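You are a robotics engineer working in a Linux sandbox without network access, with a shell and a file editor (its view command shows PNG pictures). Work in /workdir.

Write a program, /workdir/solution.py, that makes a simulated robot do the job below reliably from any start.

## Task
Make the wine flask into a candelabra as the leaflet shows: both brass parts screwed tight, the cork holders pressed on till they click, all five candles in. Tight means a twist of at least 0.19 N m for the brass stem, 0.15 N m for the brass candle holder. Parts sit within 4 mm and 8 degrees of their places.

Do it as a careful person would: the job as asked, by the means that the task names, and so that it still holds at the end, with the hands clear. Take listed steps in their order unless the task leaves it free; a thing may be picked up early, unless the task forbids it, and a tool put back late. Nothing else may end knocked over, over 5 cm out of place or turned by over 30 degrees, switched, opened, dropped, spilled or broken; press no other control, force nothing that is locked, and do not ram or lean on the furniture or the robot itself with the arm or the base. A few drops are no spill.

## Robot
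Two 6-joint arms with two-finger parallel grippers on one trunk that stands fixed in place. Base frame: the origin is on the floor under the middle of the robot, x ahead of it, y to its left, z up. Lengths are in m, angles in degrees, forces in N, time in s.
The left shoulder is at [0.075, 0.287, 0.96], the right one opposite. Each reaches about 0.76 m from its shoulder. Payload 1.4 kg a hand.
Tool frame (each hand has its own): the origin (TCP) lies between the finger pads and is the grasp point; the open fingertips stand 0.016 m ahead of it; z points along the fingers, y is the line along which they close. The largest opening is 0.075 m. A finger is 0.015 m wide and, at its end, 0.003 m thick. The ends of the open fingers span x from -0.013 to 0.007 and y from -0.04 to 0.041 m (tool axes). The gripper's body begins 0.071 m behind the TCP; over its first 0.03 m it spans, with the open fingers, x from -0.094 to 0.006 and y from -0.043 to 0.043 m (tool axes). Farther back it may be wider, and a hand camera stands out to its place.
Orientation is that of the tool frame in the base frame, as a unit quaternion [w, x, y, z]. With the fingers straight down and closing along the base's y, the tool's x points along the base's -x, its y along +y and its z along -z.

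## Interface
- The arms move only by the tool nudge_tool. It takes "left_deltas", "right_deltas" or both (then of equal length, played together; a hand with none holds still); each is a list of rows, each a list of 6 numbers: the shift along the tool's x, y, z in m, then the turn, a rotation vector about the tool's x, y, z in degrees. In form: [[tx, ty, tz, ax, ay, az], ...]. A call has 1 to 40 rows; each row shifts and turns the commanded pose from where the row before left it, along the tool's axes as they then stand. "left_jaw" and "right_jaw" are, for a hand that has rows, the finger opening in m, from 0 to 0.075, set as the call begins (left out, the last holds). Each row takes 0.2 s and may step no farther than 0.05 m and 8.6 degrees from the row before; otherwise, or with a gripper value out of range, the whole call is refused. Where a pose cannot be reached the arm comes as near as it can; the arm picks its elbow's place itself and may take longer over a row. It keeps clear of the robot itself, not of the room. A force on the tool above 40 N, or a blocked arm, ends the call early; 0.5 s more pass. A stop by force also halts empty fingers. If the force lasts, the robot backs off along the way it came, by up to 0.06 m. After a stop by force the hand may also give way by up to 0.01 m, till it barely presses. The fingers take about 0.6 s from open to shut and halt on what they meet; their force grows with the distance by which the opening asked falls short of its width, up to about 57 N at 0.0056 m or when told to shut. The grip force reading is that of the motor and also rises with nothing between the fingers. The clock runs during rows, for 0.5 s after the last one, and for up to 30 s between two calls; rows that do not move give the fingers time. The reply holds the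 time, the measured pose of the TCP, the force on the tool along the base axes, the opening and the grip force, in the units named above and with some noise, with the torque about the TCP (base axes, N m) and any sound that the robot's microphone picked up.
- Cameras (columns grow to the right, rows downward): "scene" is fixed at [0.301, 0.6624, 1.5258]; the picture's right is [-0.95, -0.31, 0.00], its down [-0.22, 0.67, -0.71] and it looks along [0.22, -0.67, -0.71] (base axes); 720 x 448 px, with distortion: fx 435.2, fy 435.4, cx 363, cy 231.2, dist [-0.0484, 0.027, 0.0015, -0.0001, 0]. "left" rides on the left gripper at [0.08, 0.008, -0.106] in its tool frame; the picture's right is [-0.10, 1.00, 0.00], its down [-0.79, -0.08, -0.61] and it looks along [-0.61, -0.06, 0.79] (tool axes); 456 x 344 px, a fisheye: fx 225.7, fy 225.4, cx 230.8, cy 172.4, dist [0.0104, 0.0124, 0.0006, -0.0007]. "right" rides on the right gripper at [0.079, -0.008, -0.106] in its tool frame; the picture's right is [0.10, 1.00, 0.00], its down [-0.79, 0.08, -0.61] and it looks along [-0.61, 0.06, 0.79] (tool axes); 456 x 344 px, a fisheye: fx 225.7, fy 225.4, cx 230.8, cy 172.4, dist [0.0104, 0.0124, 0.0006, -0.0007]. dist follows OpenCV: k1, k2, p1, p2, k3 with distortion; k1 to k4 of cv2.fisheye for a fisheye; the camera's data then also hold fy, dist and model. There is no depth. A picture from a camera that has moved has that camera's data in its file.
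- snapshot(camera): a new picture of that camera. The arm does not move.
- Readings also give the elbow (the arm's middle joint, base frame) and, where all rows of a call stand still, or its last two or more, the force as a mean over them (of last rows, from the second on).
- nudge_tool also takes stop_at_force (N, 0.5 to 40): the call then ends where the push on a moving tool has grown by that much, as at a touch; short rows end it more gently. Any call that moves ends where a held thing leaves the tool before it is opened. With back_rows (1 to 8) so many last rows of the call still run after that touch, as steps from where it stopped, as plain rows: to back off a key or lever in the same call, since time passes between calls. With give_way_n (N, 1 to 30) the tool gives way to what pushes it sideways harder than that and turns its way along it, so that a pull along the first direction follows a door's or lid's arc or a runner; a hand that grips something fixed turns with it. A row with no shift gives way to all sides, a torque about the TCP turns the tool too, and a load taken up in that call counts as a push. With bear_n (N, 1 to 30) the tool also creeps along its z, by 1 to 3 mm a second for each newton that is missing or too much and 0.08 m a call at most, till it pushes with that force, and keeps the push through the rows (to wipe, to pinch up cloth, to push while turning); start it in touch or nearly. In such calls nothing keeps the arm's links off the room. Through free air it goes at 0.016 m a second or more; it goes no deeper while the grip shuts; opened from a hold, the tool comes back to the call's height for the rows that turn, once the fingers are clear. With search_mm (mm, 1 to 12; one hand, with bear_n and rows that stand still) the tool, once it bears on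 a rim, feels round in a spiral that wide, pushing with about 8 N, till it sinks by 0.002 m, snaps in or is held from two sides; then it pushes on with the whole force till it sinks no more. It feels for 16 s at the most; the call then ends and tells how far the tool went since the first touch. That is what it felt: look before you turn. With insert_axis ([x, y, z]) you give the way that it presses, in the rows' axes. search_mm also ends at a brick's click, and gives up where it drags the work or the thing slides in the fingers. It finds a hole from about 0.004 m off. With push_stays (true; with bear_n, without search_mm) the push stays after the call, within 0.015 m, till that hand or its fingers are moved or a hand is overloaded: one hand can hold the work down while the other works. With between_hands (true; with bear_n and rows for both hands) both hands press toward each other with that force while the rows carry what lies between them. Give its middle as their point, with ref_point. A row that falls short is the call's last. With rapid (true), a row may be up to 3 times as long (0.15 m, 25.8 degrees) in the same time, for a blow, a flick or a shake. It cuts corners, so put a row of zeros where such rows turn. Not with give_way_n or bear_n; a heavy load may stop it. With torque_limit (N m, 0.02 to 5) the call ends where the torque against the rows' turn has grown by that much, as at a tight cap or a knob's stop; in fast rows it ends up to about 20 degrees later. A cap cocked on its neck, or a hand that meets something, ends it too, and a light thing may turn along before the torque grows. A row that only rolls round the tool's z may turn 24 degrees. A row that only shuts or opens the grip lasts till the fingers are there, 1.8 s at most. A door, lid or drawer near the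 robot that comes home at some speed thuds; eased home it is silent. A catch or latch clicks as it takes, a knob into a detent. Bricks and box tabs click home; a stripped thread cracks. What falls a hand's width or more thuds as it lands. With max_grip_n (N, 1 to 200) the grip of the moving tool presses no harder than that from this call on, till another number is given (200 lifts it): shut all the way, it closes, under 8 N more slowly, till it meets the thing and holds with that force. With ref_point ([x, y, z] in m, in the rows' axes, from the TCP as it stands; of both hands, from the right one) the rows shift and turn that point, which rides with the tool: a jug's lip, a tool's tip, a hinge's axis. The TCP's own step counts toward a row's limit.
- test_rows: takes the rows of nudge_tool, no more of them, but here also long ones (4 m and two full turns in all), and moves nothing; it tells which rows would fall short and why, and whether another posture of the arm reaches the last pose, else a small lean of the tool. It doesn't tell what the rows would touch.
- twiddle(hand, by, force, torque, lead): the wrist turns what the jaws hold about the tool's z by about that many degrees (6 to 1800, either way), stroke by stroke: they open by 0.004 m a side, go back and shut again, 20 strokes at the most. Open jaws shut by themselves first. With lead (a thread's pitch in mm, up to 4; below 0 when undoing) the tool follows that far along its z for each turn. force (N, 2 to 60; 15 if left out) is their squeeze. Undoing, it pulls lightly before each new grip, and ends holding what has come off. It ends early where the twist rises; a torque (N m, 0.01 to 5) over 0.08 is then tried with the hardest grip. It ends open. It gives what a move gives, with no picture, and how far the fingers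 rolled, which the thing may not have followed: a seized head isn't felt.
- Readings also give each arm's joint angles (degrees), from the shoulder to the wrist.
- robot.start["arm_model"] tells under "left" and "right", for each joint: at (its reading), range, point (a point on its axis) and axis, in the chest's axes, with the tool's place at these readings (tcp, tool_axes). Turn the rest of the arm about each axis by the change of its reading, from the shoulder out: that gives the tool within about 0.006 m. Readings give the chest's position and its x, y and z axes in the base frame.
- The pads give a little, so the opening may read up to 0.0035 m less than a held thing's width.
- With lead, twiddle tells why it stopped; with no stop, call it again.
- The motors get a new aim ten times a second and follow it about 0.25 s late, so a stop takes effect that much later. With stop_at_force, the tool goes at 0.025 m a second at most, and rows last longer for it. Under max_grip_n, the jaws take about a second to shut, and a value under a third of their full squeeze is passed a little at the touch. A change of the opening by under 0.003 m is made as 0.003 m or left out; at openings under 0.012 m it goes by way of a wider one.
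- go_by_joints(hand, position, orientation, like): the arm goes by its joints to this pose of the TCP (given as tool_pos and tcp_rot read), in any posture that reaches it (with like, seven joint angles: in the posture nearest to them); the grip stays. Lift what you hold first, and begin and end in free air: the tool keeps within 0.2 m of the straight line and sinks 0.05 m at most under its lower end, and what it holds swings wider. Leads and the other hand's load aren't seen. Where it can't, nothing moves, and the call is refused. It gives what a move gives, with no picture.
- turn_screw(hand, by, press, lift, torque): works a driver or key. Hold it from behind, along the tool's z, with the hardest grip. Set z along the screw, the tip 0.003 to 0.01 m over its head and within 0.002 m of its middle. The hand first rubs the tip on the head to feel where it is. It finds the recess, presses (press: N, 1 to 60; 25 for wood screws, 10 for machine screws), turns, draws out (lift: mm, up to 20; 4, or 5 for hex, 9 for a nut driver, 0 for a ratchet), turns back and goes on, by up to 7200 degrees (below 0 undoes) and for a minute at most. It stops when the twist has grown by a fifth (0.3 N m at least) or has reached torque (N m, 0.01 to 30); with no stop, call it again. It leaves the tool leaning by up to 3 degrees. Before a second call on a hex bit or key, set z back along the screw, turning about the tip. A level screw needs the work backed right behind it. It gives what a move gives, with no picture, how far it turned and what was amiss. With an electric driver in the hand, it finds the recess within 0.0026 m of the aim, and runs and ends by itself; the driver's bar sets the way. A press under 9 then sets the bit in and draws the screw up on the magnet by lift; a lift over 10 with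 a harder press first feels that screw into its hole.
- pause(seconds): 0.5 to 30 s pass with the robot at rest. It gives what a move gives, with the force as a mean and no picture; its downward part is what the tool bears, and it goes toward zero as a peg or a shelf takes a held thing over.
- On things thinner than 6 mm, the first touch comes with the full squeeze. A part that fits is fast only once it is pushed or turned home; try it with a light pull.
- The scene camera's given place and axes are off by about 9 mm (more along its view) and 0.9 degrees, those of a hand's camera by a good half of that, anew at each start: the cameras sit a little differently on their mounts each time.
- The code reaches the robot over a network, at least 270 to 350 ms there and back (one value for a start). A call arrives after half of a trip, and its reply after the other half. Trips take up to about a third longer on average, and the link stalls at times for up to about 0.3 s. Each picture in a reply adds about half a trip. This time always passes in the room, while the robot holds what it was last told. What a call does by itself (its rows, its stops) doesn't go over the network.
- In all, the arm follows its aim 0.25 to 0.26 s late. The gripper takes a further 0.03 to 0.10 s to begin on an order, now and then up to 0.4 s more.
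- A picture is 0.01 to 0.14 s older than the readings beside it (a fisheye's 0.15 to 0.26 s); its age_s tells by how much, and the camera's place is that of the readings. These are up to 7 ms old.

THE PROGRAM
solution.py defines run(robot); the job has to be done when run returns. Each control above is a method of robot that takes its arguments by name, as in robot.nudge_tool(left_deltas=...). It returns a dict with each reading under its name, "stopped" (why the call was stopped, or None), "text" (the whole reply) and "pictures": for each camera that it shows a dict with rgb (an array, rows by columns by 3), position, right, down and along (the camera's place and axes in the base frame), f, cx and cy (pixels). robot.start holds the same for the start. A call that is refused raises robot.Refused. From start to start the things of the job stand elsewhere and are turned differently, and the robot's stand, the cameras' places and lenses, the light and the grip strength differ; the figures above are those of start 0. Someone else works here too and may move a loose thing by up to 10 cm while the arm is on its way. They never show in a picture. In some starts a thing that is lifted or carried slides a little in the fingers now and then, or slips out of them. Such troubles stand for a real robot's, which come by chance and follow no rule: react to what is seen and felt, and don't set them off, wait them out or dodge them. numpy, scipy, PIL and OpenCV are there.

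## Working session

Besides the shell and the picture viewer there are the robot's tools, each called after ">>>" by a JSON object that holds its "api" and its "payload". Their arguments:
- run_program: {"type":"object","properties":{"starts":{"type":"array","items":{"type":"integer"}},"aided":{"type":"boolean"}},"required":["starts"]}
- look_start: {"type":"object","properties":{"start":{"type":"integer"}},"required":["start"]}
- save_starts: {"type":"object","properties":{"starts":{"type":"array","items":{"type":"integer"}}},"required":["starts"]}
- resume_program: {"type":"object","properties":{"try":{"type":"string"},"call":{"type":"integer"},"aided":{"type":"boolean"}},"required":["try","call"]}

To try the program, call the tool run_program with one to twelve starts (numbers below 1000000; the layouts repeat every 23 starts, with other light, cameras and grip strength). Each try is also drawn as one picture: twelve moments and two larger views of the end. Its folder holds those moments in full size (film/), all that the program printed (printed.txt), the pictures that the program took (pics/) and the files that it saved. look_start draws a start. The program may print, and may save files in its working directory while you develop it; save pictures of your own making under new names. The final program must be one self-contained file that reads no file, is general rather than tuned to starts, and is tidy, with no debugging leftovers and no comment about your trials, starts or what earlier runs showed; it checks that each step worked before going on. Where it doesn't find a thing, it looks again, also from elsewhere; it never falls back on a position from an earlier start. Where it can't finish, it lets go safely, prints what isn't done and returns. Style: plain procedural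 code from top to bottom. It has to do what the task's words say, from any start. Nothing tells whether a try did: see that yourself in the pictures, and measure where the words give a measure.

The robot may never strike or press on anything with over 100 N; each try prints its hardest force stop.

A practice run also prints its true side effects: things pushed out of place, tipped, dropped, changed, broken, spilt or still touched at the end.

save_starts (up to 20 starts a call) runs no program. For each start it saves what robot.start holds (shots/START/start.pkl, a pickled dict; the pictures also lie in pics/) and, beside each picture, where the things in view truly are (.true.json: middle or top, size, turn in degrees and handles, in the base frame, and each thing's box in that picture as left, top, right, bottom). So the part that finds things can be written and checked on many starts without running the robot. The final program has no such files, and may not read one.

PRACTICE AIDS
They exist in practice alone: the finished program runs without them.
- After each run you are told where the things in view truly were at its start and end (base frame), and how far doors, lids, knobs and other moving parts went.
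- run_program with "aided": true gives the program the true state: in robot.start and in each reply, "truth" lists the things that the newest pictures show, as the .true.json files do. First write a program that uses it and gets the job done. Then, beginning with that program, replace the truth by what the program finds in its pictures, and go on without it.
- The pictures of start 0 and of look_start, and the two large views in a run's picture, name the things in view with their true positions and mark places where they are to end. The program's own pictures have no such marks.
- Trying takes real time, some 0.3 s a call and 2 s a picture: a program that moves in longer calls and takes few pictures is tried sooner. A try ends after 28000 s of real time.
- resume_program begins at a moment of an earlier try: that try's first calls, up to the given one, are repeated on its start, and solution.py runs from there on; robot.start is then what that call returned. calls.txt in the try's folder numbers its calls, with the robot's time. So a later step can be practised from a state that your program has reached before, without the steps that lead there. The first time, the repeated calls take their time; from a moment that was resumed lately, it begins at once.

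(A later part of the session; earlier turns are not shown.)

```bash
cd /workdir; cut -c1-700 runs/051_start228/say.txt | sed -e "s/'turned_deg'/t/g" | head -70
```

```text
[0|0] START t: 1540.2
left_tool_pos: [0.2529, 0.3926, 1.0234]
left_tcp_rot: [0.169, 0.001, 0.985, -0.023]
left_force: [0.2, -1.2, 0.1]
left_moment: [0.01, -0.02, -0.01]
left_opening: 0.075
left_gripper_force: 0.0
left_joint angles: [-29.3, -18.0, 0.0, 109.2, 72.9, 78.4, -27.7]
left_elbow: [0.0061, 0.2699, 1.2112]
right_tool_pos: [0.3891, -0.0091, 1.0194]
right_tcp_rot: [0.29, 0.052, 0.954, -0.045]
right_force: [-3.4, -7.5, 2.8]
right_moment: [0.14, -0.05, 0.07]
right_opening: 0.0263
right_gripper_force: 51.4
right_joint angles: [48.2, 27.5, 0.0, 63.0, 70.7, 119.1, 49.6]
right_elbow: [0.1549, -0.1939, 1.194]
right joints allow a turn about the tool's z of: [60.0, -180.0]
chest position: [-0.0, -0.0001, 0.9601]
chest axes: [[1.0, 0.0, 0.0001], [0.0, 1.0, 0.0], [-0.0001, 0.0, 1.0]]
[0|0] [{'name': 'copper drip pan', 'centre': [0.391, -0.006, 0.951], 'size': [0.058, 0.058, 0.01], 'yaw': -62.0, 'tilt': 0, 'foot_top_z': [0.946, 0.956]}, {'name': 'wooden bead', 'centre': [0.39, -0.005, 0.982], 'size': [0.026, 0.026, 0.024], 'yaw': 26.0, 'tilt': 0, 'foot_top_z': [0.97, 0.994]}, {'name': 'dark arm', 'centre': [0.391, -0.006, 0.969], 'size': [0.2, 0.018, 0.026], 'yaw': -92.0, 'tilt': 0, 'foot_top_z': [0.956, 0.982]}, {'name': 'pale arm', 'centre': [0.391, -0.006, 0.969], 'size': [0.2, 0.018, 0.026], 'yaw': 176.0, 'tilt': 0, 'foot_top_z': [0.956, 0.982]}, {'name': 'tin drip dish', 'centre': [0.395, 0.124, 0.744], 'size': [0.044, 0.044, 0.009], 'yaw': -65.0, 'tilt': 0, 'foot_to
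[2|0] right [ 395.02  -10.46 1011.67] 26.30
[5|0]     tap [0.3 2.5]
[6|0] grip 25.60 50.60 ["dark arm None {'centre': [0.391, -0.006, 0.969], 'yaw': -92.0, 'tilt': 0, 'foot_top_z': [0.956, 0.982]}", "pale arm None {'centre': [0.391, -0.006, 0.969], 'yaw': 176.0, 'tilt': 0, 'foot_top_z': [0.956, 0.982]}", "brass stem None {'centre': [0.39, -0.006, 0.965], 'yaw': -118.0, 'tilt': 0, 'foot_top_z': [0.924, 1.006]}", "brass candle None {'centre': [0.392, -0.005, 1.012], 'yaw': -67.0, 'tilt': 175, 'foot_top_z': [0.996, 1.027]}"]
[7|0] tw 0.23 [-1.6 -2.9 -2.8] ["dark arm None {'centre': [0.391, -0.006, 0.969], 'yaw': -92.0, 'tilt': 0, 'foot_top_z': [0.956, 0.982]}", "pale arm None {'centre': [0.391, -0.006, 0.969], 'yaw': 176.0, 'tilt': 0, 'foot_top_z': [0.956, 0.982]}", "brass stem None {'centre': [0.39, -0.006, 0.965], 'yaw': -118.0, 'tilt': 0, 'foot_top_z': [0.924, 1.006]}", "brass candle None {'centre': [0.39, -0.006, 1.012], 'yaw': -76.0, 'tilt': 176, 'foot_top_z': [0.996, 1.027]}"]
[8|0] tw 0.23 [-2.6 -3.5 -3.4] ["dark arm None {'centre': [0.391, -0.006, 0.969], 'yaw': -92.0, 'tilt': 0, 'foot_top_z': [0.956, 0.982]}", "pale arm None {'centre': [0.391, -0.006, 0.969], 'yaw': 176.0, 'tilt': 0, 'foot_top_z': [0.956, 0.982]}", "brass stem None {'centre': [0.39, -0.006, 0.965], 'yaw': -118.0, 'tilt': 0, 'foot_top_z': [0.924, 1.006]}", "brass candle None {'centre': [0.39, -0.007, 1.012], 'yaw': -86.0, 'tilt': 176, 'foot_top_z': [0.996, 1.027]}"]
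[9|0] tw 0.19 [-3.1 -3.6 -3.5] ["dark arm None {'centre': [0.391, -0.006, 0.969], 'yaw': -92.0, 'tilt': 0, 'foot_top_z': [0.956, 0.982]}", "pale arm None {'centre': [0.391, -0.006, 0.969], 'yaw': 176.0, 'tilt': 0, 'foot_top_z': [0.956, 0.982]}", "brass stem None {'centre': [0.39, -0.006, 0.965], 'yaw': -118.0, 'tilt': 0, 'foot_top_z': [0.924, 1.006]}", "brass candle None {'centre': [0.39, -0.007, 1.012], 'yaw': -96.0, 'tilt': 176, 'foot_top_z': [0.996, 1.027]}"]
[10|0] tw 0.20 [-3.5 -3.7 -3.6] ["dark arm None {'centre': [0.391, -0.006, 0.969], 'yaw': -92.0, 'tilt': 0, 'foot_top_z': [0.956, 0.982]}", "pale arm None {'centre': [0.391, -0.006, 0.969], 'yaw': 176.0, 'tilt': 0, 'foot_top_z': [0.956, 0.982]}", "brass stem None {'centre': [0.39, -0.006, 0.965], 'yaw': -118.0, 'tilt': 0, 'foot_top_z': [0.924, 1.006]}", "brass candle None {'centre': [0.389, -0.007, 1.011], 'yaw': -106.0, 'tilt': 177, 'foot_top_z': [0.996, 1.026]}"]
[11|0] tw 0.09 [-3.8 -3.5 -3.7] ["dark arm None {'centre': [0.391, -0.006, 0.969], 'yaw': -92.0, 'tilt': 0, 'foot_top_z': [0.956, 0.982]}", "pale arm None {'centre': [0.391, -0.006, 0.969], 'yaw': 176.0, 'tilt': 0, 'foot_top_z': [0.956, 0.982]}", "brass stem None {'centre': [0.39, -0.006, 0.965], 'yaw': -118.0, 'tilt': 0, 'foot_top_z': [0.924, 1.006]}", "brass candle None {'centre': [0.389, -0.007, 1.011], 'yaw': -116.0, 'tilt': 177, 'foot_top_z': [0.996, 1.026]}"]
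[12|0] tw 0.21 [-4.  -3.  -3.7] ["dark arm None {'centre': [0.391, -0.006, 0.969], 'yaw': -92.0, 'tilt': 0, 'foot_top_z': [0.956, 0.982]}", "pale arm None {'centre': [0.391, -0.006, 0.969], 'yaw': 176.0, 'tilt': 0, 'foot_top_z': [0.956, 0.982]}", "brass stem None {'centre': [0.39, -0.006, 0.965], 'yaw': -118.0, 'tilt': 0, 'foot_top_z': [0.924, 1.006]}", "brass candle None {'centre': [0.389, -0.007, 1.011], 'yaw': -126.0, 'tilt': 177, 'foot_top_z': [0.996, 1.026]}"]
[13|0] tw 0.20 [-4.6 -2.  -2.9] ["dark arm None {'centre': [0.391, -0.006, 0.969], 'yaw': -92.0, 'tilt': 0, 'foot_top_z': [0.956, 0.982]}", "pale arm None {'centre': [0.391, -0.006, 0.969], 'yaw': 176.0, 'tilt': 0, 'foot_top_z': [0.956, 0.982]}", "brass stem None {'centre': [0.39, -0.006, 0.965], 'yaw': -118.0, 'tilt': 0, 'foot_top_z': [0.924, 1.006]}", "brass candle None {'centre': [0.389, -0.006, 1.011], 'yaw': -136.0, 'tilt': 177, 'foot_top_z': [0.996, 1.026]}"]
[14|0] tw 0.20 [-6.1 -0.9 -2.7] ["dark arm None {'centre': [0.391, -0.006, 0.969], 'yaw': -92.0, 'tilt': 0, 'foot_top_z': [0.956, 0.982]}", "pale arm None {'centre': [0.391, -0.006, 0.969], 'yaw': 176.0, 'tilt': 0, 'foot_top_z': [0.956, 0.982]}", "brass stem None {'centre': [0.39, -0.006, 0.965], 'yaw': -118.0, 'tilt': 0, 'foot_top_z': [0.924, 1.006]}", "brass candle None {'centre': [0.387, -0.005, 1.011], 'yaw': -145.0, 'tilt': 178, 'foot_top_z': [0.996, 1.026]}"]
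[15|0] tw 0.20 [-6.6  0.7 -2.2] ["dark arm None {'centre': [0.391, -0.006, 0.969], 'yaw': -92.0, 'tilt': 0, 'foot_top_z': [0.956, 0.982]}", "pale arm None {'centre': [0.391, -0.006, 0.969], 'yaw': 176.0, 'tilt': 0, 'foot_top_z': [0.956, 0.982]}", "brass stem None {'centre': [0.39, -0.006, 0.965], 'yaw': -118.0, 'tilt': 0, 'foot_top_z': [0.924, 1.006]}", "brass candle None {'centre': [0.387, -0.004, 1.011], 'yaw': -155.0, 'tilt': 178, 'foot_top_z': [0.996, 1.026]}"]
[16|0] tw 0.25 [-5.6  1.6 -1.4] ["dark arm None {'centre': [0.391, -0.006, 0.969], 'yaw': -92.0, 'tilt': 0, 'foot_top_z': [0.956, 0.982]}", "pale arm None {'centre': [0.391, -0.006, 0.969], 'yaw': 176.0, 'tilt': 0, 'foot_top_z': [0.956, 0.982]}", "brass stem None {'centre': [0.39, -0.006, 0.965], 'yaw': -118.0, 'tilt': 0, 'foot_top_z': [0.924, 1.006]}", "brass candle None {'centre': [0.388, -0.003, 1.011], 'yaw': -165.0, 'tilt': 178, 'foot_top_z': [0.997, 1.026]}"]
[20|0] grip 25.50 51.30 ["dark arm None {'centre': [0.391, -0.006, 0.969], 'yaw': -92.0, 'tilt': 0, 'foot_top_z': [0.956, 0.982]}", "pale arm None {'centre': [0.391, -0.006, 0.969], 'yaw': 176.0, 'tilt': 0, 'foot_top_z': [0.956, 0.982]}", "brass stem None {'centre': [0.39, -0.006, 0.965], 'yaw': -118.0, 'tilt': 0, 'foot_top_z': [0.924, 1.006]}", "brass candle None {'centre': [0.391, -0.002, 1.012], 'yaw': -158.0, 'tilt': 175, 'foot_top_z': [0.996, 1.027]}"]
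[21|0] tw 0.24 [-3.6 -2.4 -3.8] ["dark arm None {'centre': [0.391, -0.006, 0.969], 'yaw': -92.0, 'tilt': 0, 'foot_top_z': [0.956, 0.982]}", "pale arm None {'centre': [0.391, -0.006, 0.969], 'yaw': 176.0, 'tilt': 0, 'foot_top_z': [0.956, 0.982]}", "brass stem None {'centre': [0.39, -0.006, 0.965], 'yaw': -118.0, 'tilt': 0, 'foot_top_z': [0.924, 1.006]}", "brass candle None {'centre': [0.389, -0.003, 1.012], 'yaw': -167.0, 'tilt': 176, 'foot_top_z': [0.996, 1.027]}"]
[22|0] tw 0.18 [-4.7 -3.2 -4.3] ["dark arm None {'centre': [0.391, -0.006, 0.969], 'yaw': -92.0, 'tilt': 0, 'foot_top_z': [0.956, 0.982]}", "pale arm None {'centre': [0.391, -0.006, 0.969], 'yaw': 176.0, 'tilt': 0, 'foot_top_z': [0.956, 0.982]}", "brass stem None {'centre': [0.39, -0.006, 0.965], 'yaw': -118.0, 'tilt': 0, 'foot_top_z': [0.924, 1.006]}", "brass candle None {'centre': [0.388, -0.004, 1.011], 'yaw': -177.0, 'tilt': 176, 'foot_top_z': [0.996, 1.027]}"]
[23|0] tw 0.23 [-5.2 -3.  -4.4] ["dark arm None {'centre': [0.391, -0.006, 0.969], 'yaw': -92.0, 'tilt': 0, 'foot_top_z': [0.956, 0.982]}", "pale arm None {'centre': [0.391, -0.006, 0.969], 'yaw': 176.0, 'tilt': 0, 'foot_top_z': [0.956, 0.982]}", "brass stem None {'centre': [0.39, -0.006, 0.965], 'yaw': -118.0, 'tilt': 0, 'foot_top_z': [0.924, 1.006]}", "brass candle None {'centre': [0.389, -0.004, 1.011], 'yaw': 173.0, 'tilt': 176, 'foot_top_z': [0.996, 1.027]}"]
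[24|0] tw 0.19 [-5.2 -2.3 -4.5] ["dark arm None {'centre': [0.391, -0.006, 0.969], 'yaw': -92.0, 'tilt': 0, 'foot_top_z': [0.956, 0.982]}", "pale arm None {'centre': [0.391, -0.006, 0.969], 'yaw': 176.0, 'tilt': 0, 'foot_top_z': [0.956, 0.982]}", "brass stem None {'centre': [0.39, -0.006, 0.965], 'yaw': -118.0, 'tilt': 0, 'foot_top_z': [0.924, 1.006]}", "brass candle None {'centre': [0.389, -0.003, 1.011], 'yaw': 163.0, 'tilt': 177, 'foot_top_z': [0.996, 1.026]}"]
[25|0] tw 0.18 [-5.6 -1.7 -4.8] ["dark arm None {'centre': [0.391, -0.006, 0.969], 'yaw': -92.0, 'tilt': 0, 'foot_top_z': [0.956, 0.982]}", "pale arm None {'centre': [0.391, -0.006, 0.969], 'yaw': 176.0, 'tilt': 0, 'foot_top_z': [0.956, 0.982]}", "brass stem None {'centre': [0.39, -0.006, 0.965], 'yaw': -118.0, 'tilt': 0, 'foot_top_z': [0.924, 1.006]}", "brass candle None {'centre': [0.39, -0.003, 1.011], 'yaw': 153.0, 'tilt': 177, 'foot_top_z': [0.996, 1.026]}"]
[26|0] tw 0.09 [-4.8 -0.9 -4.3] ["dark arm None {'centre': [0.391, -0.006, 0.969], 'yaw': -92.0, 'tilt': 0, 'foot_top_z': [0.956, 0.982]}", "pale arm None {'centre': [0.391, -0.006, 0.969], 'yaw': 176.0, 'tilt': 0, 'foot_top_z': [0.956, 0.982]}", "brass stem None {'centre': [0.39, -0.006, 0.965], 'yaw': -118.0, 'tilt': 0, 'foot_top_z': [0.924, 1.006]}", "brass candle None {'centre': [0.391, -0.003, 1.011], 'yaw': 143.0, 'tilt': 177, 'foot_top_z': [0.996, 1.026]}"]
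[27|0] tw 0.20 [-5.1 -0.4 -4.1] ["dark arm None {'centre': [0.391, -0.006, 0.969], 'yaw': -92.0, 'tilt': 0, 'foot_top_z': [0.956, 0.982]}", "pale arm None {'centre': [0.391, -0.006, 0.969], 'yaw': 176.0, 'tilt': 0, 'foot_top_z': [0.956, 0.982]}", "brass stem None {'centre': [0.39, -0.006, 0.965], 'yaw': -118.0, 'tilt': 0, 'foot_top_z': [0.924, 1.006]}", "brass candle None {'centre': [0.391, -0.003, 1.011], 'yaw': 133.0, 'tilt': 177, 'foot_top_z': [0.996, 1.026]}"]
[28|0] tw 0.24 [-5.2 -0.1 -3.7] ["dark arm None {'centre': [0.391, -0.006, 0.969], 'yaw': -92.0, 'tilt': 0, 'foot_top_z': [0.956, 0.982]}", "pale arm None {'centre': [0.391, -0.006, 0.969], 'yaw': 176.0, 'tilt': 0, 'foot_top_z': [0.956, 0.982]}", "brass stem None {'centre': [0.39, -0.006, 0.965], 'yaw': -118.0, 'tilt': 0, 'foot_top_z': [0.924, 1.006]}", "brass candle None {'centre': [0.391, -0.004, 1.011], 'yaw': 123.0, 'tilt': 178, 'foot_top_z': [0.996, 1.026]}"]
[29|0] tw 0.26 [-4.3  0.5 -3. ] ["dark arm None {'centre': [0.391, -0.006, 0.969], 'yaw': -92.0, 'tilt': 0, 'foot_top_z': [0.956, 0.982]}", "pale arm None {'centre': [0.391, -0.006, 0.969], 'yaw': 176.0, 'tilt': 0, 'foot_top_z': [0.956, 0.982]}", "brass stem None {'centre': [0.39, -0.006, 0.965], 'yaw': -118.0, 'tilt': 0, 'foot_top_z': [0.924, 1.006]}", "brass candle None {'centre': [0.392, -0.004, 1.011], 'yaw': 114.0, 'tilt': 177, 'foot_top_z': [0.996, 1.026]}"]
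[30|0] tw 0.26 [-4.2  1.  -2.4] ["dark arm None {'centre': [0.391, -0.006, 0.969], 'yaw': -92.0, 'tilt': 0, 'foot_top_z': [0.956, 0.982]}", "pale arm None {'centre': [0.391, -0.006, 0.969], 'yaw': 176.0, 'tilt': 0, 'foot_top_z': [0.956, 0.982]}", "brass stem None {'centre': [0.39, -0.006, 0.965], 'yaw': -118.0, 'tilt': 0, 'foot_top_z': [0.924, 1.006]}", "brass candle None {'centre': [0.392, -0.004, 1.011], 'yaw': 103.0, 'tilt': 178, 'foot_top_z': [0.996, 1.026]}"]
[34|0] grip 26.50 50.70 ["dark arm None {'centre': [0.391, -0.006, 0.969], 'yaw': -92.0, 'tilt': 0, 'foot_top_z': [0.956, 0.982]}", "pale arm None {'centre': [0.391, -0.006, 0.969], 'yaw': 176.0, 'tilt': 0, 'foot_top_z': [0.956, 0.982]}", "brass stem None {'centre': [0.39, -0.006, 0.965], 'yaw': -118.0, 'tilt': 0, 'foot_top_z': [0.924, 1.006]}", "brass candle None {'centre': [0.391, -0.007, 1.012], 'yaw': 106.0, 'tilt': 176, 'foot_top_z': [0.996, 1.027]}"]
[35|0] tw 0.24 [-2.3 -3.  -2. ] ["dark arm None {'centre': [0.391, -0.006, 0.969], 'yaw': -92.0, 'tilt': 0, 'foot_top_z': [0.956, 0.982]}", "pale arm None {'centre': [0.391, -0.006, 0.969], 'yaw': 176.0, 'tilt': 0, 'foot_top_z': [0.956, 0.982]}", "brass stem None {'centre': [0.39, -0.006, 0.965], 'yaw': -118.0, 'tilt': 0, 'foot_top_z': [0.924, 1.006]}", "brass candle None {'centre': [0.39, -0.007, 1.011], 'yaw': 103.0, 'tilt': 177, 'foot_top_z': [0.996, 1.027]}"]
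[36|0] tw -0.02 [-3.7 -4.1 -2.5] ["dark arm None {'centre': [0.391, -0.006, 0.969], 'yaw': -92.0, 'tilt': 0, 'foot_top_z': [0.956, 0.982]}", "pale arm None {'centre': [0.391, -0.006, 0.969], 'yaw': 176.0, 'tilt': 0, 'foot_top_z': [0.956, 0.982]}", "brass stem None {'centre': [0.39, -0.006, 0.965], 'yaw': -118.0, 'tilt': 0, 'foot_top_z': [0.924, 1.006]}", "brass candle None {'centre': [0.389, -0.008, 1.011], 'yaw': 92.0, 'tilt': 177, 'foot_top_z': [0.996, 1.026]}"]
[37|0] tw 0.17 [-4.7 -4.3 -2.5] ["dark arm None {'centre': [0.391, -0.006, 0.969], 'yaw': -92.0, 'tilt': 0, 'foot_top_z': [0.956, 0.982]}", "pale arm None {'centre': [0.391, -0.006, 0.969], 'yaw': 176.0, 'tilt': 1, 'foot_top_z': [0.956, 0.982]}", "brass stem None {'centre': [0.39, -0.006, 0.965], 'yaw': -118.0, 'tilt': 0, 'foot_top_z': [0.924, 1.006]}", "brass candle None {'centre': [0.388, -0.008, 1.011], 'yaw': 83.0, 'tilt': 177, 'foot_top_z': [0.996, 1.026]}"]
[38|0] tw 0.24 [-5.4 -4.4 -2.6] ["dark arm None {'centre': [0.391, -0.006, 0.969], 'yaw': -93.0, 'tilt': 0, 'foot_top_z': [0.956, 0.982]}", "pale arm None {'centre': [0.391, -0.006, 0.969], 'yaw': 176.0, 'tilt': 0, 'foot_top_z': [0.956, 0.982]}", "brass stem None {'centre': [0.39, -0.006, 0.965], 'yaw': -118.0, 'tilt': 0, 'foot_top_z': [0.924, 1.006]}", "brass candle None {'centre': [0.388, -0.008, 1.011], 'yaw': 74.0, 'tilt': 178, 'foot_top_z': [0.996, 1.026]}"]
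[39|0] tw 0.17 [-5.7 -3.5 -2.9] ["dark arm None {'centre': [0.391, -0.006, 0.969], 'yaw': -93.0, 'tilt': 0, 'foot_top_z': [0.956, 0.982]}", "pale arm None {'centre': [0.391, -0.006, 0.969], 'yaw': 176.0, 'tilt': 0, 'foot_top_z': [0.956, 0.982]}", "brass stem None {'centre': [0.39, -0.006, 0.965], 'yaw': -118.0, 'tilt': 0, 'foot_top_z': [0.924, 1.006]}", "brass candle None {'centre': [0.388, -0.007, 1.011], 'yaw': 64.0, 'tilt': 178, 'foot_top_z': [0.996, 1.026]}"]
[40|0] tw 0.18 [-5.6 -2.8 -2.9] ["dark arm None {'centre': [0.391, -0.006, 0.969], 'yaw': -93.0, 'tilt': 0, 'foot_top_z': [0.956, 0.982]}", "pale arm None {'centre': [0.391, -0.006, 0.969], 'yaw': 176.0, 'tilt': 0, 'foot_top_z': [0.956, 0.982]}", "brass stem None {'centre': [0.39, -0.006, 0.965], 'yaw': -118.0, 'tilt': 0, 'foot_top_z': [0.924, 1.006]}", "brass candle None {'centre': [0.388, -0.006, 1.011], 'yaw': 54.0, 'tilt': 178, 'foot_top_z': [0.996, 1.026]}"]
[41|0] tw 0.24 [-5.5 -2.1 -2.5] ["dark arm None {'centre': [0.391, -0.006, 0.969], 'yaw': -93.0, 'tilt': 0, 'foot_top_z': [0.956, 0.982]}", "pale arm None {'centre': [0.391, -0.006, 0.969], 'yaw': 176.0, 'tilt': 0, 'foot_top_z': [0.956, 0.982]}", "brass stem None {'centre': [0.39, -0.006, 0.965], 'yaw': -118.0, 'tilt': 0, 'foot_top_z': [0.924, 1.006]}", "brass candle None {'centre': [0.388, -0.006, 1.011], 'yaw': 44.0, 'tilt': 178, 'foot_top_z': [0.997, 1.026]}"]
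[42|0] tw 0.14 [-5.9 -1.5 -1.7] ["dark arm None {'centre': [0.391, -0.006, 0.969], 'yaw': -93.0, 'tilt': 0, 'foot_top_z': [0.956, 0.982]}", "pale arm None {'centre': [0.391, -0.006, 0.969], 'yaw': 176.0, 'tilt': 0, 'foot_top_z': [0.956, 0.982]}", "brass stem None {'centre': [0.39, -0.006, 0.965], 'yaw': -118.0, 'tilt': 0, 'foot_top_z': [0.924, 1.006]}", "brass candle None {'centre': [0.388, -0.006, 1.011], 'yaw': 34.0, 'tilt': 178, 'foot_top_z': [0.997, 1.026]}"]
[43|0] tw 0.27 [-5.7 -0.9 -1.2] ["dark arm None {'centre': [0.391, -0.006, 0.969], 'yaw': -93.0, 'tilt': 0, 'foot_top_z': [0.956, 0.982]}", "pale arm None {'centre': [0.391, -0.006, 0.969], 'yaw': 176.0, 'tilt': 0, 'foot_top_z': [0.956, 0.982]}", "brass stem None {'centre': [0.39, -0.006, 0.965], 'yaw': -118.0, 'tilt': 0, 'foot_top_z': [0.924, 1.006]}", "brass candle None {'centre': [0.388, -0.005, 1.011], 'yaw': 24.0, 'tilt': 178, 'foot_top_z': [0.997, 1.026]}"]
[44|0] tw 0.29 [-5.5  0.1 -0.6] ["dark arm None {'centre': [0.391, -0.006, 0.969], 'yaw': -93.0, 'tilt': 0, 'foot_top_z': [0.956, 0.982]}", "pale arm None {'centre': [0.391, -0.006, 0.969], 'yaw': 176.0, 'tilt': 0, 'foot_top_z': [0.956, 0.982]}", "brass stem None {'centre': [0.39, -0.006, 0.965], 'yaw': -118.0, 'tilt': 0, 'foot_top_z': [0.924, 1.006]}", "brass candle None {'centre': [0.388, -0.005, 1.011], 'yaw': 14.0, 'tilt': 178, 'foot_top_z': [0.997, 1.026]}"]
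[46|0] real 319.91 cpu 1.86 robot 1618.70
```

```bash
cd /workdir && cat src/c_shapes.py src/f_survey.py; grep -n -v "nudge_tool$\|snapshot$" runs/048_start228/calls.txt | sed -n 1,200p | grep -v go_by | head
```

```text
# ---------------------------------------------------------------- shapes

STEP = 1.0                                  # spacing of the points along an edge
FACETS = level(np.arange(24) * 15.0)
NO_SHAPE = dict(sign=np.zeros(0), planes=np.zeros((0, 26, 4)), bounds=np.zeros((0, 7)),
                edges=np.zeros((0, 6)), sides=np.zeros((0, 4)), core=np.zeros((0, 3)))


def along(a, b):
    """Evenly spaced points between a and b."""
    count = int(norm(b - a) / STEP) + 1
    return a + np.outer((np.arange(count) + 0.5) / count, b - a)


def lathe(*profile, x=0.0, sign=1, rims=(0, -1)):
    """Convex pieces turned about an upright axis from (radius, height) pairs; sign -1 makes a hollow."""
    profile = np.array(profile, float)
    pieces = []
    for (r0, z0), (r1, z1) in zip(profile, profile[1:]):
        slope = (r1 - r0) / (z1 - z0)
        walls = np.c_[FACETS - slope * UP, slope * z0 - 0.99 * r0 - x * FACETS[:, 0]]
        sides = along(np.array([x, r0, z0, slope]), np.array([x, r1, z1, slope]))
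        pieces.append(dict(sign=[sign], planes=[np.r_[walls, [[0, 0, -1, z0], [0, 0, 1, -z1]]]], sides=sides,
                           bounds=[[x, 0, (z0 + z1) / 2, 0, 0, (z1 - z0) / 2, max(r0, r1)]]))
    for r, z in profile[list(rims)]:
        out = level(np.linspace(0, 360, int(2 * np.pi * r / STEP), endpoint=False))
        pieces.append(dict(edges=np.c_[r * out + [x, 0, z], np.cross(UP, out)]))
    return pieces


def loft(*sections, sign=1):
    """Convex pieces between level rectangles, each given as (z, x0, x1, y0, y1)."""
    rings = np.array([[(x0, y0, z), (x1, y0, z), (x1, y1, z), (x0, y1, z)] for z, x0, x1, y0, y1 in sections], float)
    lines = [(ring[k - 1], ring[k]) for ring in rings[[0, -1]] for k in range(4)]
    pieces = []
    for bottom, top in zip(rings, rings[1:]):
        corners = np.r_[bottom, top]
        lines += zip(bottom, top)
        pieces.append(dict(sign=[sign], planes=[np.resize(ConvexHull(corners).equations, (26, 4))],
                           bounds=[np.r_[corners.min(0) + corners.max(0), np.ptp(corners, axis=0), 0] / 2]))
    return pieces + [dict(edges=along(np.r_[a, unit(b - a)], np.r_[b, unit(b - a)])) for a, b in lines]


def drum(radius, z0, z1, **settings):
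    return lathe((radius, z0), (radius, z1), **settings)


def bore(radius, z0, z1, **settings):
    return drum(radius, z0, z1, sign=-1, **settings)


def block(length, width, z0, z1, sign=1):
    return loft(*[(z, -length / 2, length / 2, -width / 2, width / 2) for z in (z0, z1)], sign=sign)


def shape(pieces, colour=None, coloured_from=-np.inf):
    """Joins pieces. The colour is given by the lowest and highest hue, saturation and brightness."""
    form = {key: np.concatenate([none] + [piece.get(key, none) for piece in pieces]) for key, none in NO_SHAPE.items()}
    bounds = form['bounds'] = form['bounds'][form['sign'] > 0]
    half = bounds[:, 3:6] + bounds[:, 6:] * [1, 1, 0]
    low, high = (bounds[:, :3] - half).min(0), (bounds[:, :3] + half).max(0)
    points = np.random.default_rng(0).uniform(np.maximum(low, [-np.inf, -np.inf, coloured_from]), high, (600, 3))
    inside = ((form['planes'] @ np.c_[points, np.ones(600)].T).max(1) < -2).any(0)
    hoops = [r * FACETS[::2] + [x, 0, z] for x, r, z, _ in form['sides'][::-20]]
    skin = np.concatenate([form['edges'][::11, :3], *hoops])
    return dict(form, colour=colour, core=points[inside][:40], skin=skin, middle=(low + high) / 2, size=high - low)


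@cache
def fingers(opening, stout=0):
    sections = np.array(FINGER) + [2 * stout, -2 * stout, stout, opening / 2, opening / 2 + stout]
    return shape(loft(*sections) + loft(*sections * [1, 1, 1, -1, -1]), ((-60, 0, 0), (300, 1, 0.55)))


def taper(colour):
    """Its colour is checked most near its ends, whose short edges are easily mistaken for others."""
    heights = np.array([1.5, 2.5, 3.5, 5, 7, 9, 18, 28, 38, 48, 58, 66, 70, 72, 74, 76])
    core = (heights[:, None, None] * UP + 4 * FACETS[::6]).reshape(-1, 3)
    return dict(shape(lathe((6.5, 0), (6.5, 75), (1.5, 83.5), rims=(0,)), colour), core=core)


def wooden_arm(notch, web, colour):
    pegs = drum(3, 14, 26.4, x=PEG) + drum(3, 14, 26.4, x=-PEG)
    return shape(block(200, 18, 0, 14) + block(18.4, 18, *notch, sign=-1) + bore(3.45, *web) + pegs, colour)


FINGER = (-63.5, -97, 8, 2.2, 23.6), (-56.5, -60, 8.9, 2.1, 23.2), (-14.8, -27, 7.9, 0, 6.4), (12.5, -7.6, 7, 0, 2)
PALM = shape(loft(*[(z, -75, -14, -30, 30) for z in (-200, -100)], *[(z, -105, 8, -55, 55) for z in (-90, -61)]))
PEG = 86.0
WOODEN = ('dark', 'pale')
CANDLES = ('red', 'white')
SLOTS = np.arange(-2, 3) * 36.0
BRASS = (33, 0.48, 0.1), (75, 1, 9)
WOOD = (28, 0.3, 0.35), (58, 0.68, 9)
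SHAPES = {
    'flask': shape(lathe((50, 0), (53.5, 12), (58, 28), (63, 46), (64.2, 62), (61.3, 80), (58, 101), rims=(0,))
                   + lathe((52, 101), (47, 110), (35.4, 123), (23.5, 136), (16.4, 151), (13.7, 163), (13.2, 176),
                           rims=(0,))
                   + drum(15.9, 176, 182, rims=()) + drum(13.1, 182, 201, rims=(1,)) + bore(8.6, 182, 201, rims=(1,)),
                   ((75, 0.1, 0.08), (150, 0.6, 0.5)), coloured_from=105),
    'stem': shape(drum(18, 0, 22) + bore(14.5, 0, 16, rims=(0,)) + drum(3, 22, 82, rims=(1,)), BRASS),
    'pan': shape(drum(29, 0, 10) + bore(27.4, 2.5, 10, rims=(0,)) + drum(9, 2.5, 10.4, rims=(1,))
                 + bore(3.3, 0, 10.4), ((5, 0.33, 0.2), (31, 1, 9))),
    'dark': wooden_arm((7, 14), (0, 7), ((5, 0.18, 0.12), (60, 0.62, 0.7))),
    'pale': wooden_arm((0, 7), (7, 14), WOOD),
    'bead': shape(lathe((10.5, 0), (13, 7), (13, 17), (10.5, 24)) + bore(3.3, 0, 24), ((-35, 0.15, 0.1), (12, 0.7, 1))),
    'dish': shape(drum(22, 0, 9) + bore(20.4, 2, 9, rims=(0,)) + bore(3.4, 0, 2), ((-60, 0, 0.45), (300, 0.11, 9))),
    'holder': shape(drum(13.8, 0, 28) + bore(7.2, 16, 28, rims=(1,)) + bore(3.3, 0, 10, rims=(0,)), BRASS),
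    'cork': shape(drum(12, 0, 28) + bore(7.2, 16, 28, rims=(1,)) + bore(3.3, 0, 10, rims=(0,)),
                  ((25, 0.28, 0.15), (64, 0.85, 9))),
    'red': taper(((-25, 0.4, 0.1), (17, 1, 9))),
    'white': taper(((-60, 0, 0.4), (110, 0.25, 9))),
    'rack': shape(block(184, 44, 0, 21), WOOD),
}


# ---------------------------------------------------------------- finding the things on the table

KIT = dict(flask=1, rack=1, pan=1, bead=1, stem=1, pale=1, dark=1, dish=5, holder=1, cork=4, red=4, white=1)
NAMES = dict(flask='flask', rack='candle rack', pan='copper pan', bead='bead', stem='brass stem', pale='pale arm',
             dark='dark arm', dish='drip dish', holder='brass holder', cork='cork holder', red='red candle',
             white='white candle')
TWINS = {('cork', 'holder'): ([0.01, 1, 0], 1.03), ('dark', 'pale'): ([0, 0, 1], 0.66)}
TABLE_GREEN = (125, 0.14, 0.4), (178, 0.36, 9)
TABLE_LILAC = (235, 0.14, 0.4), (285, 0.4, 9)
PAPER = (-60, 0, 0.4), (300, 0.13, 9)
ON_ITS_ROD = spin(1, 104)                   # the stem when it lies on its cap's edge and the end of its rod
CELL = 5
GRID = np.stack(np.mgrid[100:950:CELL, -660:650:CELL, TABLE:TABLE + 1], -1)[:, :, 0]


def ground(picture, height=0.0):
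    """Where each pixel's ray comes down to this height over the table."""
    eye, axes = pose(picture['camera'])
    rays = picture['rays'] @ axes.T
    return eye + rays * (TABLE + height - eye[2]) / np.minimum(rays[..., 2:], -0.01)


def bare(picture):
    return (coloured(picture, TABLE_GREEN) | coloured(picture, TABLE_LILAC)) & picture['framed']


def on_grid(layer, points):
    cells = ((points - GRID[0, 0])[..., :2] / CELL + 0.5).clip(0, np.subtract(layer.shape, 1)).astype(int)
    return layer[cells[..., 0], cells[..., 1]]


def depth_in(region):
    return CELL * cv2.distanceTransform(np.uint8(region), cv2.DIST_L2, 5).clip(0, 200)


def chart(picture):
    """Maps the table: how far each cell is from its edge, from anything on it and from the leaflet."""
    eye = pose(picture['camera'])
    layers = np.uint8(np.dstack([bare(picture), coloured(picture, PAPER)]))
    layers = cv2.remap(layers, project(picture, eye, GRID).astype(np.float32), None, cv2.INTER_NEAREST)
    layers *= norm(GRID - eye[0])[..., None] < 2 * (eye[0][2] - TABLE)
    JOB['bare'] = JOB.get('bare', False) | (cv2.morphologyEx(layers[..., 0], cv2.MORPH_OPEN, np.ones((4, 4))) > 0)
    paper = cv2.morphologyEx(layers[..., 1], cv2.MORPH_CLOSE, np.ones((3, 3)))
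    JOB['paper'] = JOB.get('paper', False) | (cv2.morphologyEx(paper, cv2.MORPH_OPEN, np.ones((4, 4))) > 0)
    table = np.zeros_like(paper)
    expanse = np.argwhere(cv2.morphologyEx(np.uint8(JOB['bare']), cv2.MORPH_OPEN, np.ones((15, 15))))
    if len(expanse):
        cv2.fillConvexPoly(table, cv2.convexHull(np.int32(expanse[:, ::-1])), 1)
    _, labels, stats, _ = cv2.connectedComponentsWithStats(np.uint8(JOB['paper'] & ~JOB['bare']))
    leaflet = (labels > 0) & (stats[labels, cv2.CC_STAT_AREA] > 400) & (GRID[..., 0] > 450)
    table_ends = table * (abs(GRID[..., 1] + 100) > 450)
    clutter = cv2.morphologyEx(table_ends * ~JOB['bare'], cv2.MORPH_OPEN, np.ones((12, 12)))
    JOB.update(inside=depth_in(np.pad(table[1:-1, 1:-1], 1)), free=depth_in(JOB['bare']),
               leaflet=depth_in(~leaflet), clutter=depth_in(clutter == 0))


def unexplained(picture):
    """The pixels that look at the table and show no known thing."""
    points = ground(picture)[::2, ::2]
    clear = on_grid(JOB['inside'], points) > 10
    clear[clear] = in_sight(picture, pose(picture['camera']), points[clear], blockers(picture['hand']))
    return cv2.erode(cv2.resize(np.uint8(clear), picture['tone'].shape[1::-1]), np.ones((3, 3))) > 0


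def settle(kind, centre, R):
    """The nearest pose in which a part with its middle over this point rests on the table."""
    form = SHAPES[kind]
    if abs(R[2, 2]) > 0.7:
        R = turn_onto(R[:, 2], np.sign(R[2, 2]) * UP) @ R
    elif kind in WOODEN:
        R = turn_onto(R[:, 1], np.sign(R[2, 1]) * UP) @ R
    else:
        R = spin(2, heading(R[:, 2])) @ (ON_ITS_ROD if kind == 'stem' and R[2, 2] < -0.12 else spin(1, 90))
    centres, halves, radii = np.split(form['bounds'], [3, 6], 1)
    lowest = (centres @ R[2] - halves @ abs(R[2]) - radii[:, 0] * norm(R[2, :2])).min()
    return np.r_[(centre - R @ form['middle'])[:2], TABLE - lowest], R


def resting(kind, points, fallen):
    """The poses in which a part may rest so as to cover these points."""
    form = SHAPES[kind]
    lengthwise = heading(np.linalg.eigh(np.cov(points[:, :2].T))[1][:, 1])
    ways = [spin(2, lengthwise)]
    if kind in CANDLES:
        ways += list(spin(2, lengthwise + np.array([0, 180])) @ spin(1, 90))
    elif kind == 'stem' or (fallen and kind in ('bead', 'holder', 'cork')):
        for lying in [spin(1, 90)] + [ON_ITS_ROD] * (kind == 'stem'):
            ways += list(spin(2, np.arange(0, 360, 20)) @ lying)
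    elif fallen and kind in WOODEN:
        ways += list(ways[0] @ spin(0, [-90, 90]))
    if fallen and kind in ('pan', 'dish', 'holder', 'cork', 'dark', 'pale'):
        ways.append(ways[0] @ spin(0, 180))
    return [settle(kind, points.mean(0) + R @ (form['middle'] - form['core'].mean(0)), R) for R in ways]


def likeness(fit):
    """Ranks a fit. A part that is upside down hides its hollow, so its outline fits more easily."""
    return fit['shown'] > 0.7 and fit['score'] + 0.2 * fit['colour'] - 0.15 * (fit['R'][2, 2] < -0.7)


def candidates(picture, kind, clear):
    """Fits of one kind of part to the patches of its colour that the table surrounds."""
    form, solids, eye = SHAPES[kind], blockers(picture['hand']), pose(picture['camera'])[0]
    alike = coloured(picture, form['colour'])
    patches = cv2.morphologyEx(np.uint8(alike & clear), cv2.MORPH_OPEN, np.ones((2, 2)))
    count, labels = cv2.connectedComponents(cv2.morphologyEx(patches, cv2.MORPH_CLOSE, np.ones((4, 4))))
    places = ground(picture, 125 if kind == 'flask' else 0.6 * form['size'].min())
    spread = np.diag((ON_TABLE * (12 + form['size'].max() / 25)) ** 2 + np.array([0, 0, 8, 2, 2, 0]) ** 2)
    for label in range(1, count):
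        points = places[labels == label]
        extent = norm(np.ptp(points, axis=0)) / form['size'].max()
        if len(points) < 25 or not 0.4 < extent < 3.5 or norm(points.mean(0) - eye) > min(560, 3 * (eye[2] - TABLE)):
            continue
        fits = [match(picture, form, p, R, spread, solids) for p, R in resting(kind, points, kind in JOB['fallen'])]
        fit = dict(max(fits, key=likeness), kind=kind)
        note(picture, None, fit)
        if fit['shown'] > 0.7 and fit['score'] > 0.58 - 0.1 * (kind == 'dish') and fit['colour'] > 0.5:
            hull = cv2.fillConvexPoly(np.zeros_like(patches), cv2.convexHull(np.int32(fit['pixels'])), 1)
            ring = cv2.dilate(hull, np.ones((13, 13))) > cv2.dilate(hull, np.ones((7, 7)))
            if bare(picture)[ring].mean() > 0.35 + (alike & ~hull.astype(bool))[ring].mean():
                yield fit


def confirm(thing, fit):
    """Keeps count of how well a thing was seen, and tells parts of one shape apart by their tint."""
    thing['belief'] = min(thing['belief'] + fit['score'], 2 + fit['score'])
    for kinds, (weights, limit) in TWINS.items():
        if thing['kind'] in kinds and len(fit['tints']) > 30:
            thing['tints'].append(np.median(fit['tints'] @ weights))
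            thing['kind'] = kinds[int(np.mean(thing['tints']) > limit)]
            thing['form'] = SHAPES[thing['kind']]


def discover(picture):
    """Adds the parts that the picture shows and that aren't known yet: first those that hide others."""
    eye = pose(picture['camera'])[0]
    small = ['stem', 'pan', 'bead', 'holder', 'cork', 'dish', *JOB['fallen'] & {'red', 'white'}]
    for kinds in (['flask'], ['rack', 'pale', 'dark'], small):
        clear = unexplained(picture)
        fits = [fit for kind in kinds for fit in candidates(picture, kind, clear)]
        for fit in sorted(fits, key=lambda fit: 0.01 * fit['surprise'] - fit['score'] - 0.3 * fit['colour']):
            kind, form = fit['kind'], SHAPES[fit['kind']]
            ray = fit['p'] + fit['R'] @ form['middle'] - eye
            p, R = settle(kind, eye, fit['R'])
            p[:2] += ray[:2] * (p + R @ form['middle'] - eye)[2] / ray[2]
            if clearance(p + form['core'] @ R.T, THINGS).min() < 1:
                continue
            thing = add(kind, None, p, R, ON_TABLE * 5)
            J = sensitivity(picture['camera'], p) * (ON_TABLE > 0.1)[:, None]
            J[:, thing['at']] += np.eye(6)
            JOB['spread'][thing['at']] = J @ JOB['spread']
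            JOB['spread'][:, thing['at']] = JOB['spread'] @ J.T
            for x in SLOTS if kind == 'rack' else ():
                add('red', thing, [x, 0, 5], np.eye(3), [0.5, 0.5, 0.3, 1, 1, 0])
            fit = track(picture, thing, least=0.45)
            if fit['good']:
                confirm(thing, fit)
            else:
                forget(thing)


def find_again(picture, thing):
    """Looks all over the picture for the flask or the rack, which take their parts along when they are moved."""
    riders = [other for other in THINGS if rides_on(other, thing)]
    THINGS[:] = others(*riders)
    fits = list(candidates(picture, thing['kind'], unexplained(picture)))
    THINGS.extend(riders)
    for fit in fits:
        if 8 < norm(fit['p'] - thing['p']) < 130:
            turned = wrap(heading(fit['R'][:, 0]) - heading(thing['R'][:, 0]), 180) * (thing['kind'] == 'rack')
            place(thing, None, np.r_[fit['p'][:2], TABLE], spin(2, turned) @ thing['R'], 8 * ON_TABLE)
            say('FOUND AGAIN', thing['kind'], thing['p'])
            track(picture, thing)


def take_bearings(picture, *but):
    """Tracks what rests on the table, which tells where the camera truly is. Returns the things with their fits."""
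    eye = pose(picture['camera'])[0]
    near = [thing for kind in KIT for thing in every(kind)
            if thing['parent'] is None and thing not in but and norm(thing['p'] - eye) < 560]
    return [(thing, track(picture, thing, least=0.55)) for thing in near]


def study(picture):
    """Takes in all that a picture of the table shows."""
    hand = picture['hand']
    if not ARM[hand]['held']:
        track(picture, ARM[hand]['fingers'], least=0.45)
    for thing, fit in take_bearings(picture):
        if fit['good']:
            confirm(thing, fit)
        elif fit['shown'] > 0.5 and thing['kind'] in ('flask', 'rack') and mounted('flask'):
            find_again(picture, thing)
        elif fit['shown'] > 0.8 and fit['score'] < 0.45:
            thing['belief'] -= 1.2 - fit['colour']
            if thing['belief'] < 0:
                forget(thing)
    chart(picture)
    discover(picture)
    for rack in every('rack'):
        candles = [thing for thing in THINGS if thing['parent'] is rack]
        if len(candles) == len(SLOTS):
            tell_white(picture, candles)
    eye = pose(picture['camera'])
    seen = norm(GRID - eye[0]) < min(520, 2.5 * (eye[0][2] - TABLE))
    seen[seen] = in_sight(picture, eye, GRID[seen], blockers(hand))
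    JOB['unseen'] *= np.where(depth_in(seen) > 20, 0.2, 1)


def tell_white(picture, candles):
    """The white candle is the one that has shown the least red."""
    eye, red = pose(picture['camera']), coloured(picture, SHAPES['red']['colour'])
    for candle in candles:
        points = np.linspace(spot(candle, 25 * UP), spot(candle, 70 * UP), 10)
        points = points[in_sight(picture, eye, points, blockers(picture['hand'], candle))]
        x, y = project(picture, eye, points).round().astype(int).T
        candle['tints'] += list(red[y, x] - 0.5)
    white = min(candles, key=lambda candle: sum(candle['tints']))
    for candle in candles:
        candle['kind'] = 'white' if candle is white else 'red'
        candle['form'] = SHAPES[candle['kind']]
```

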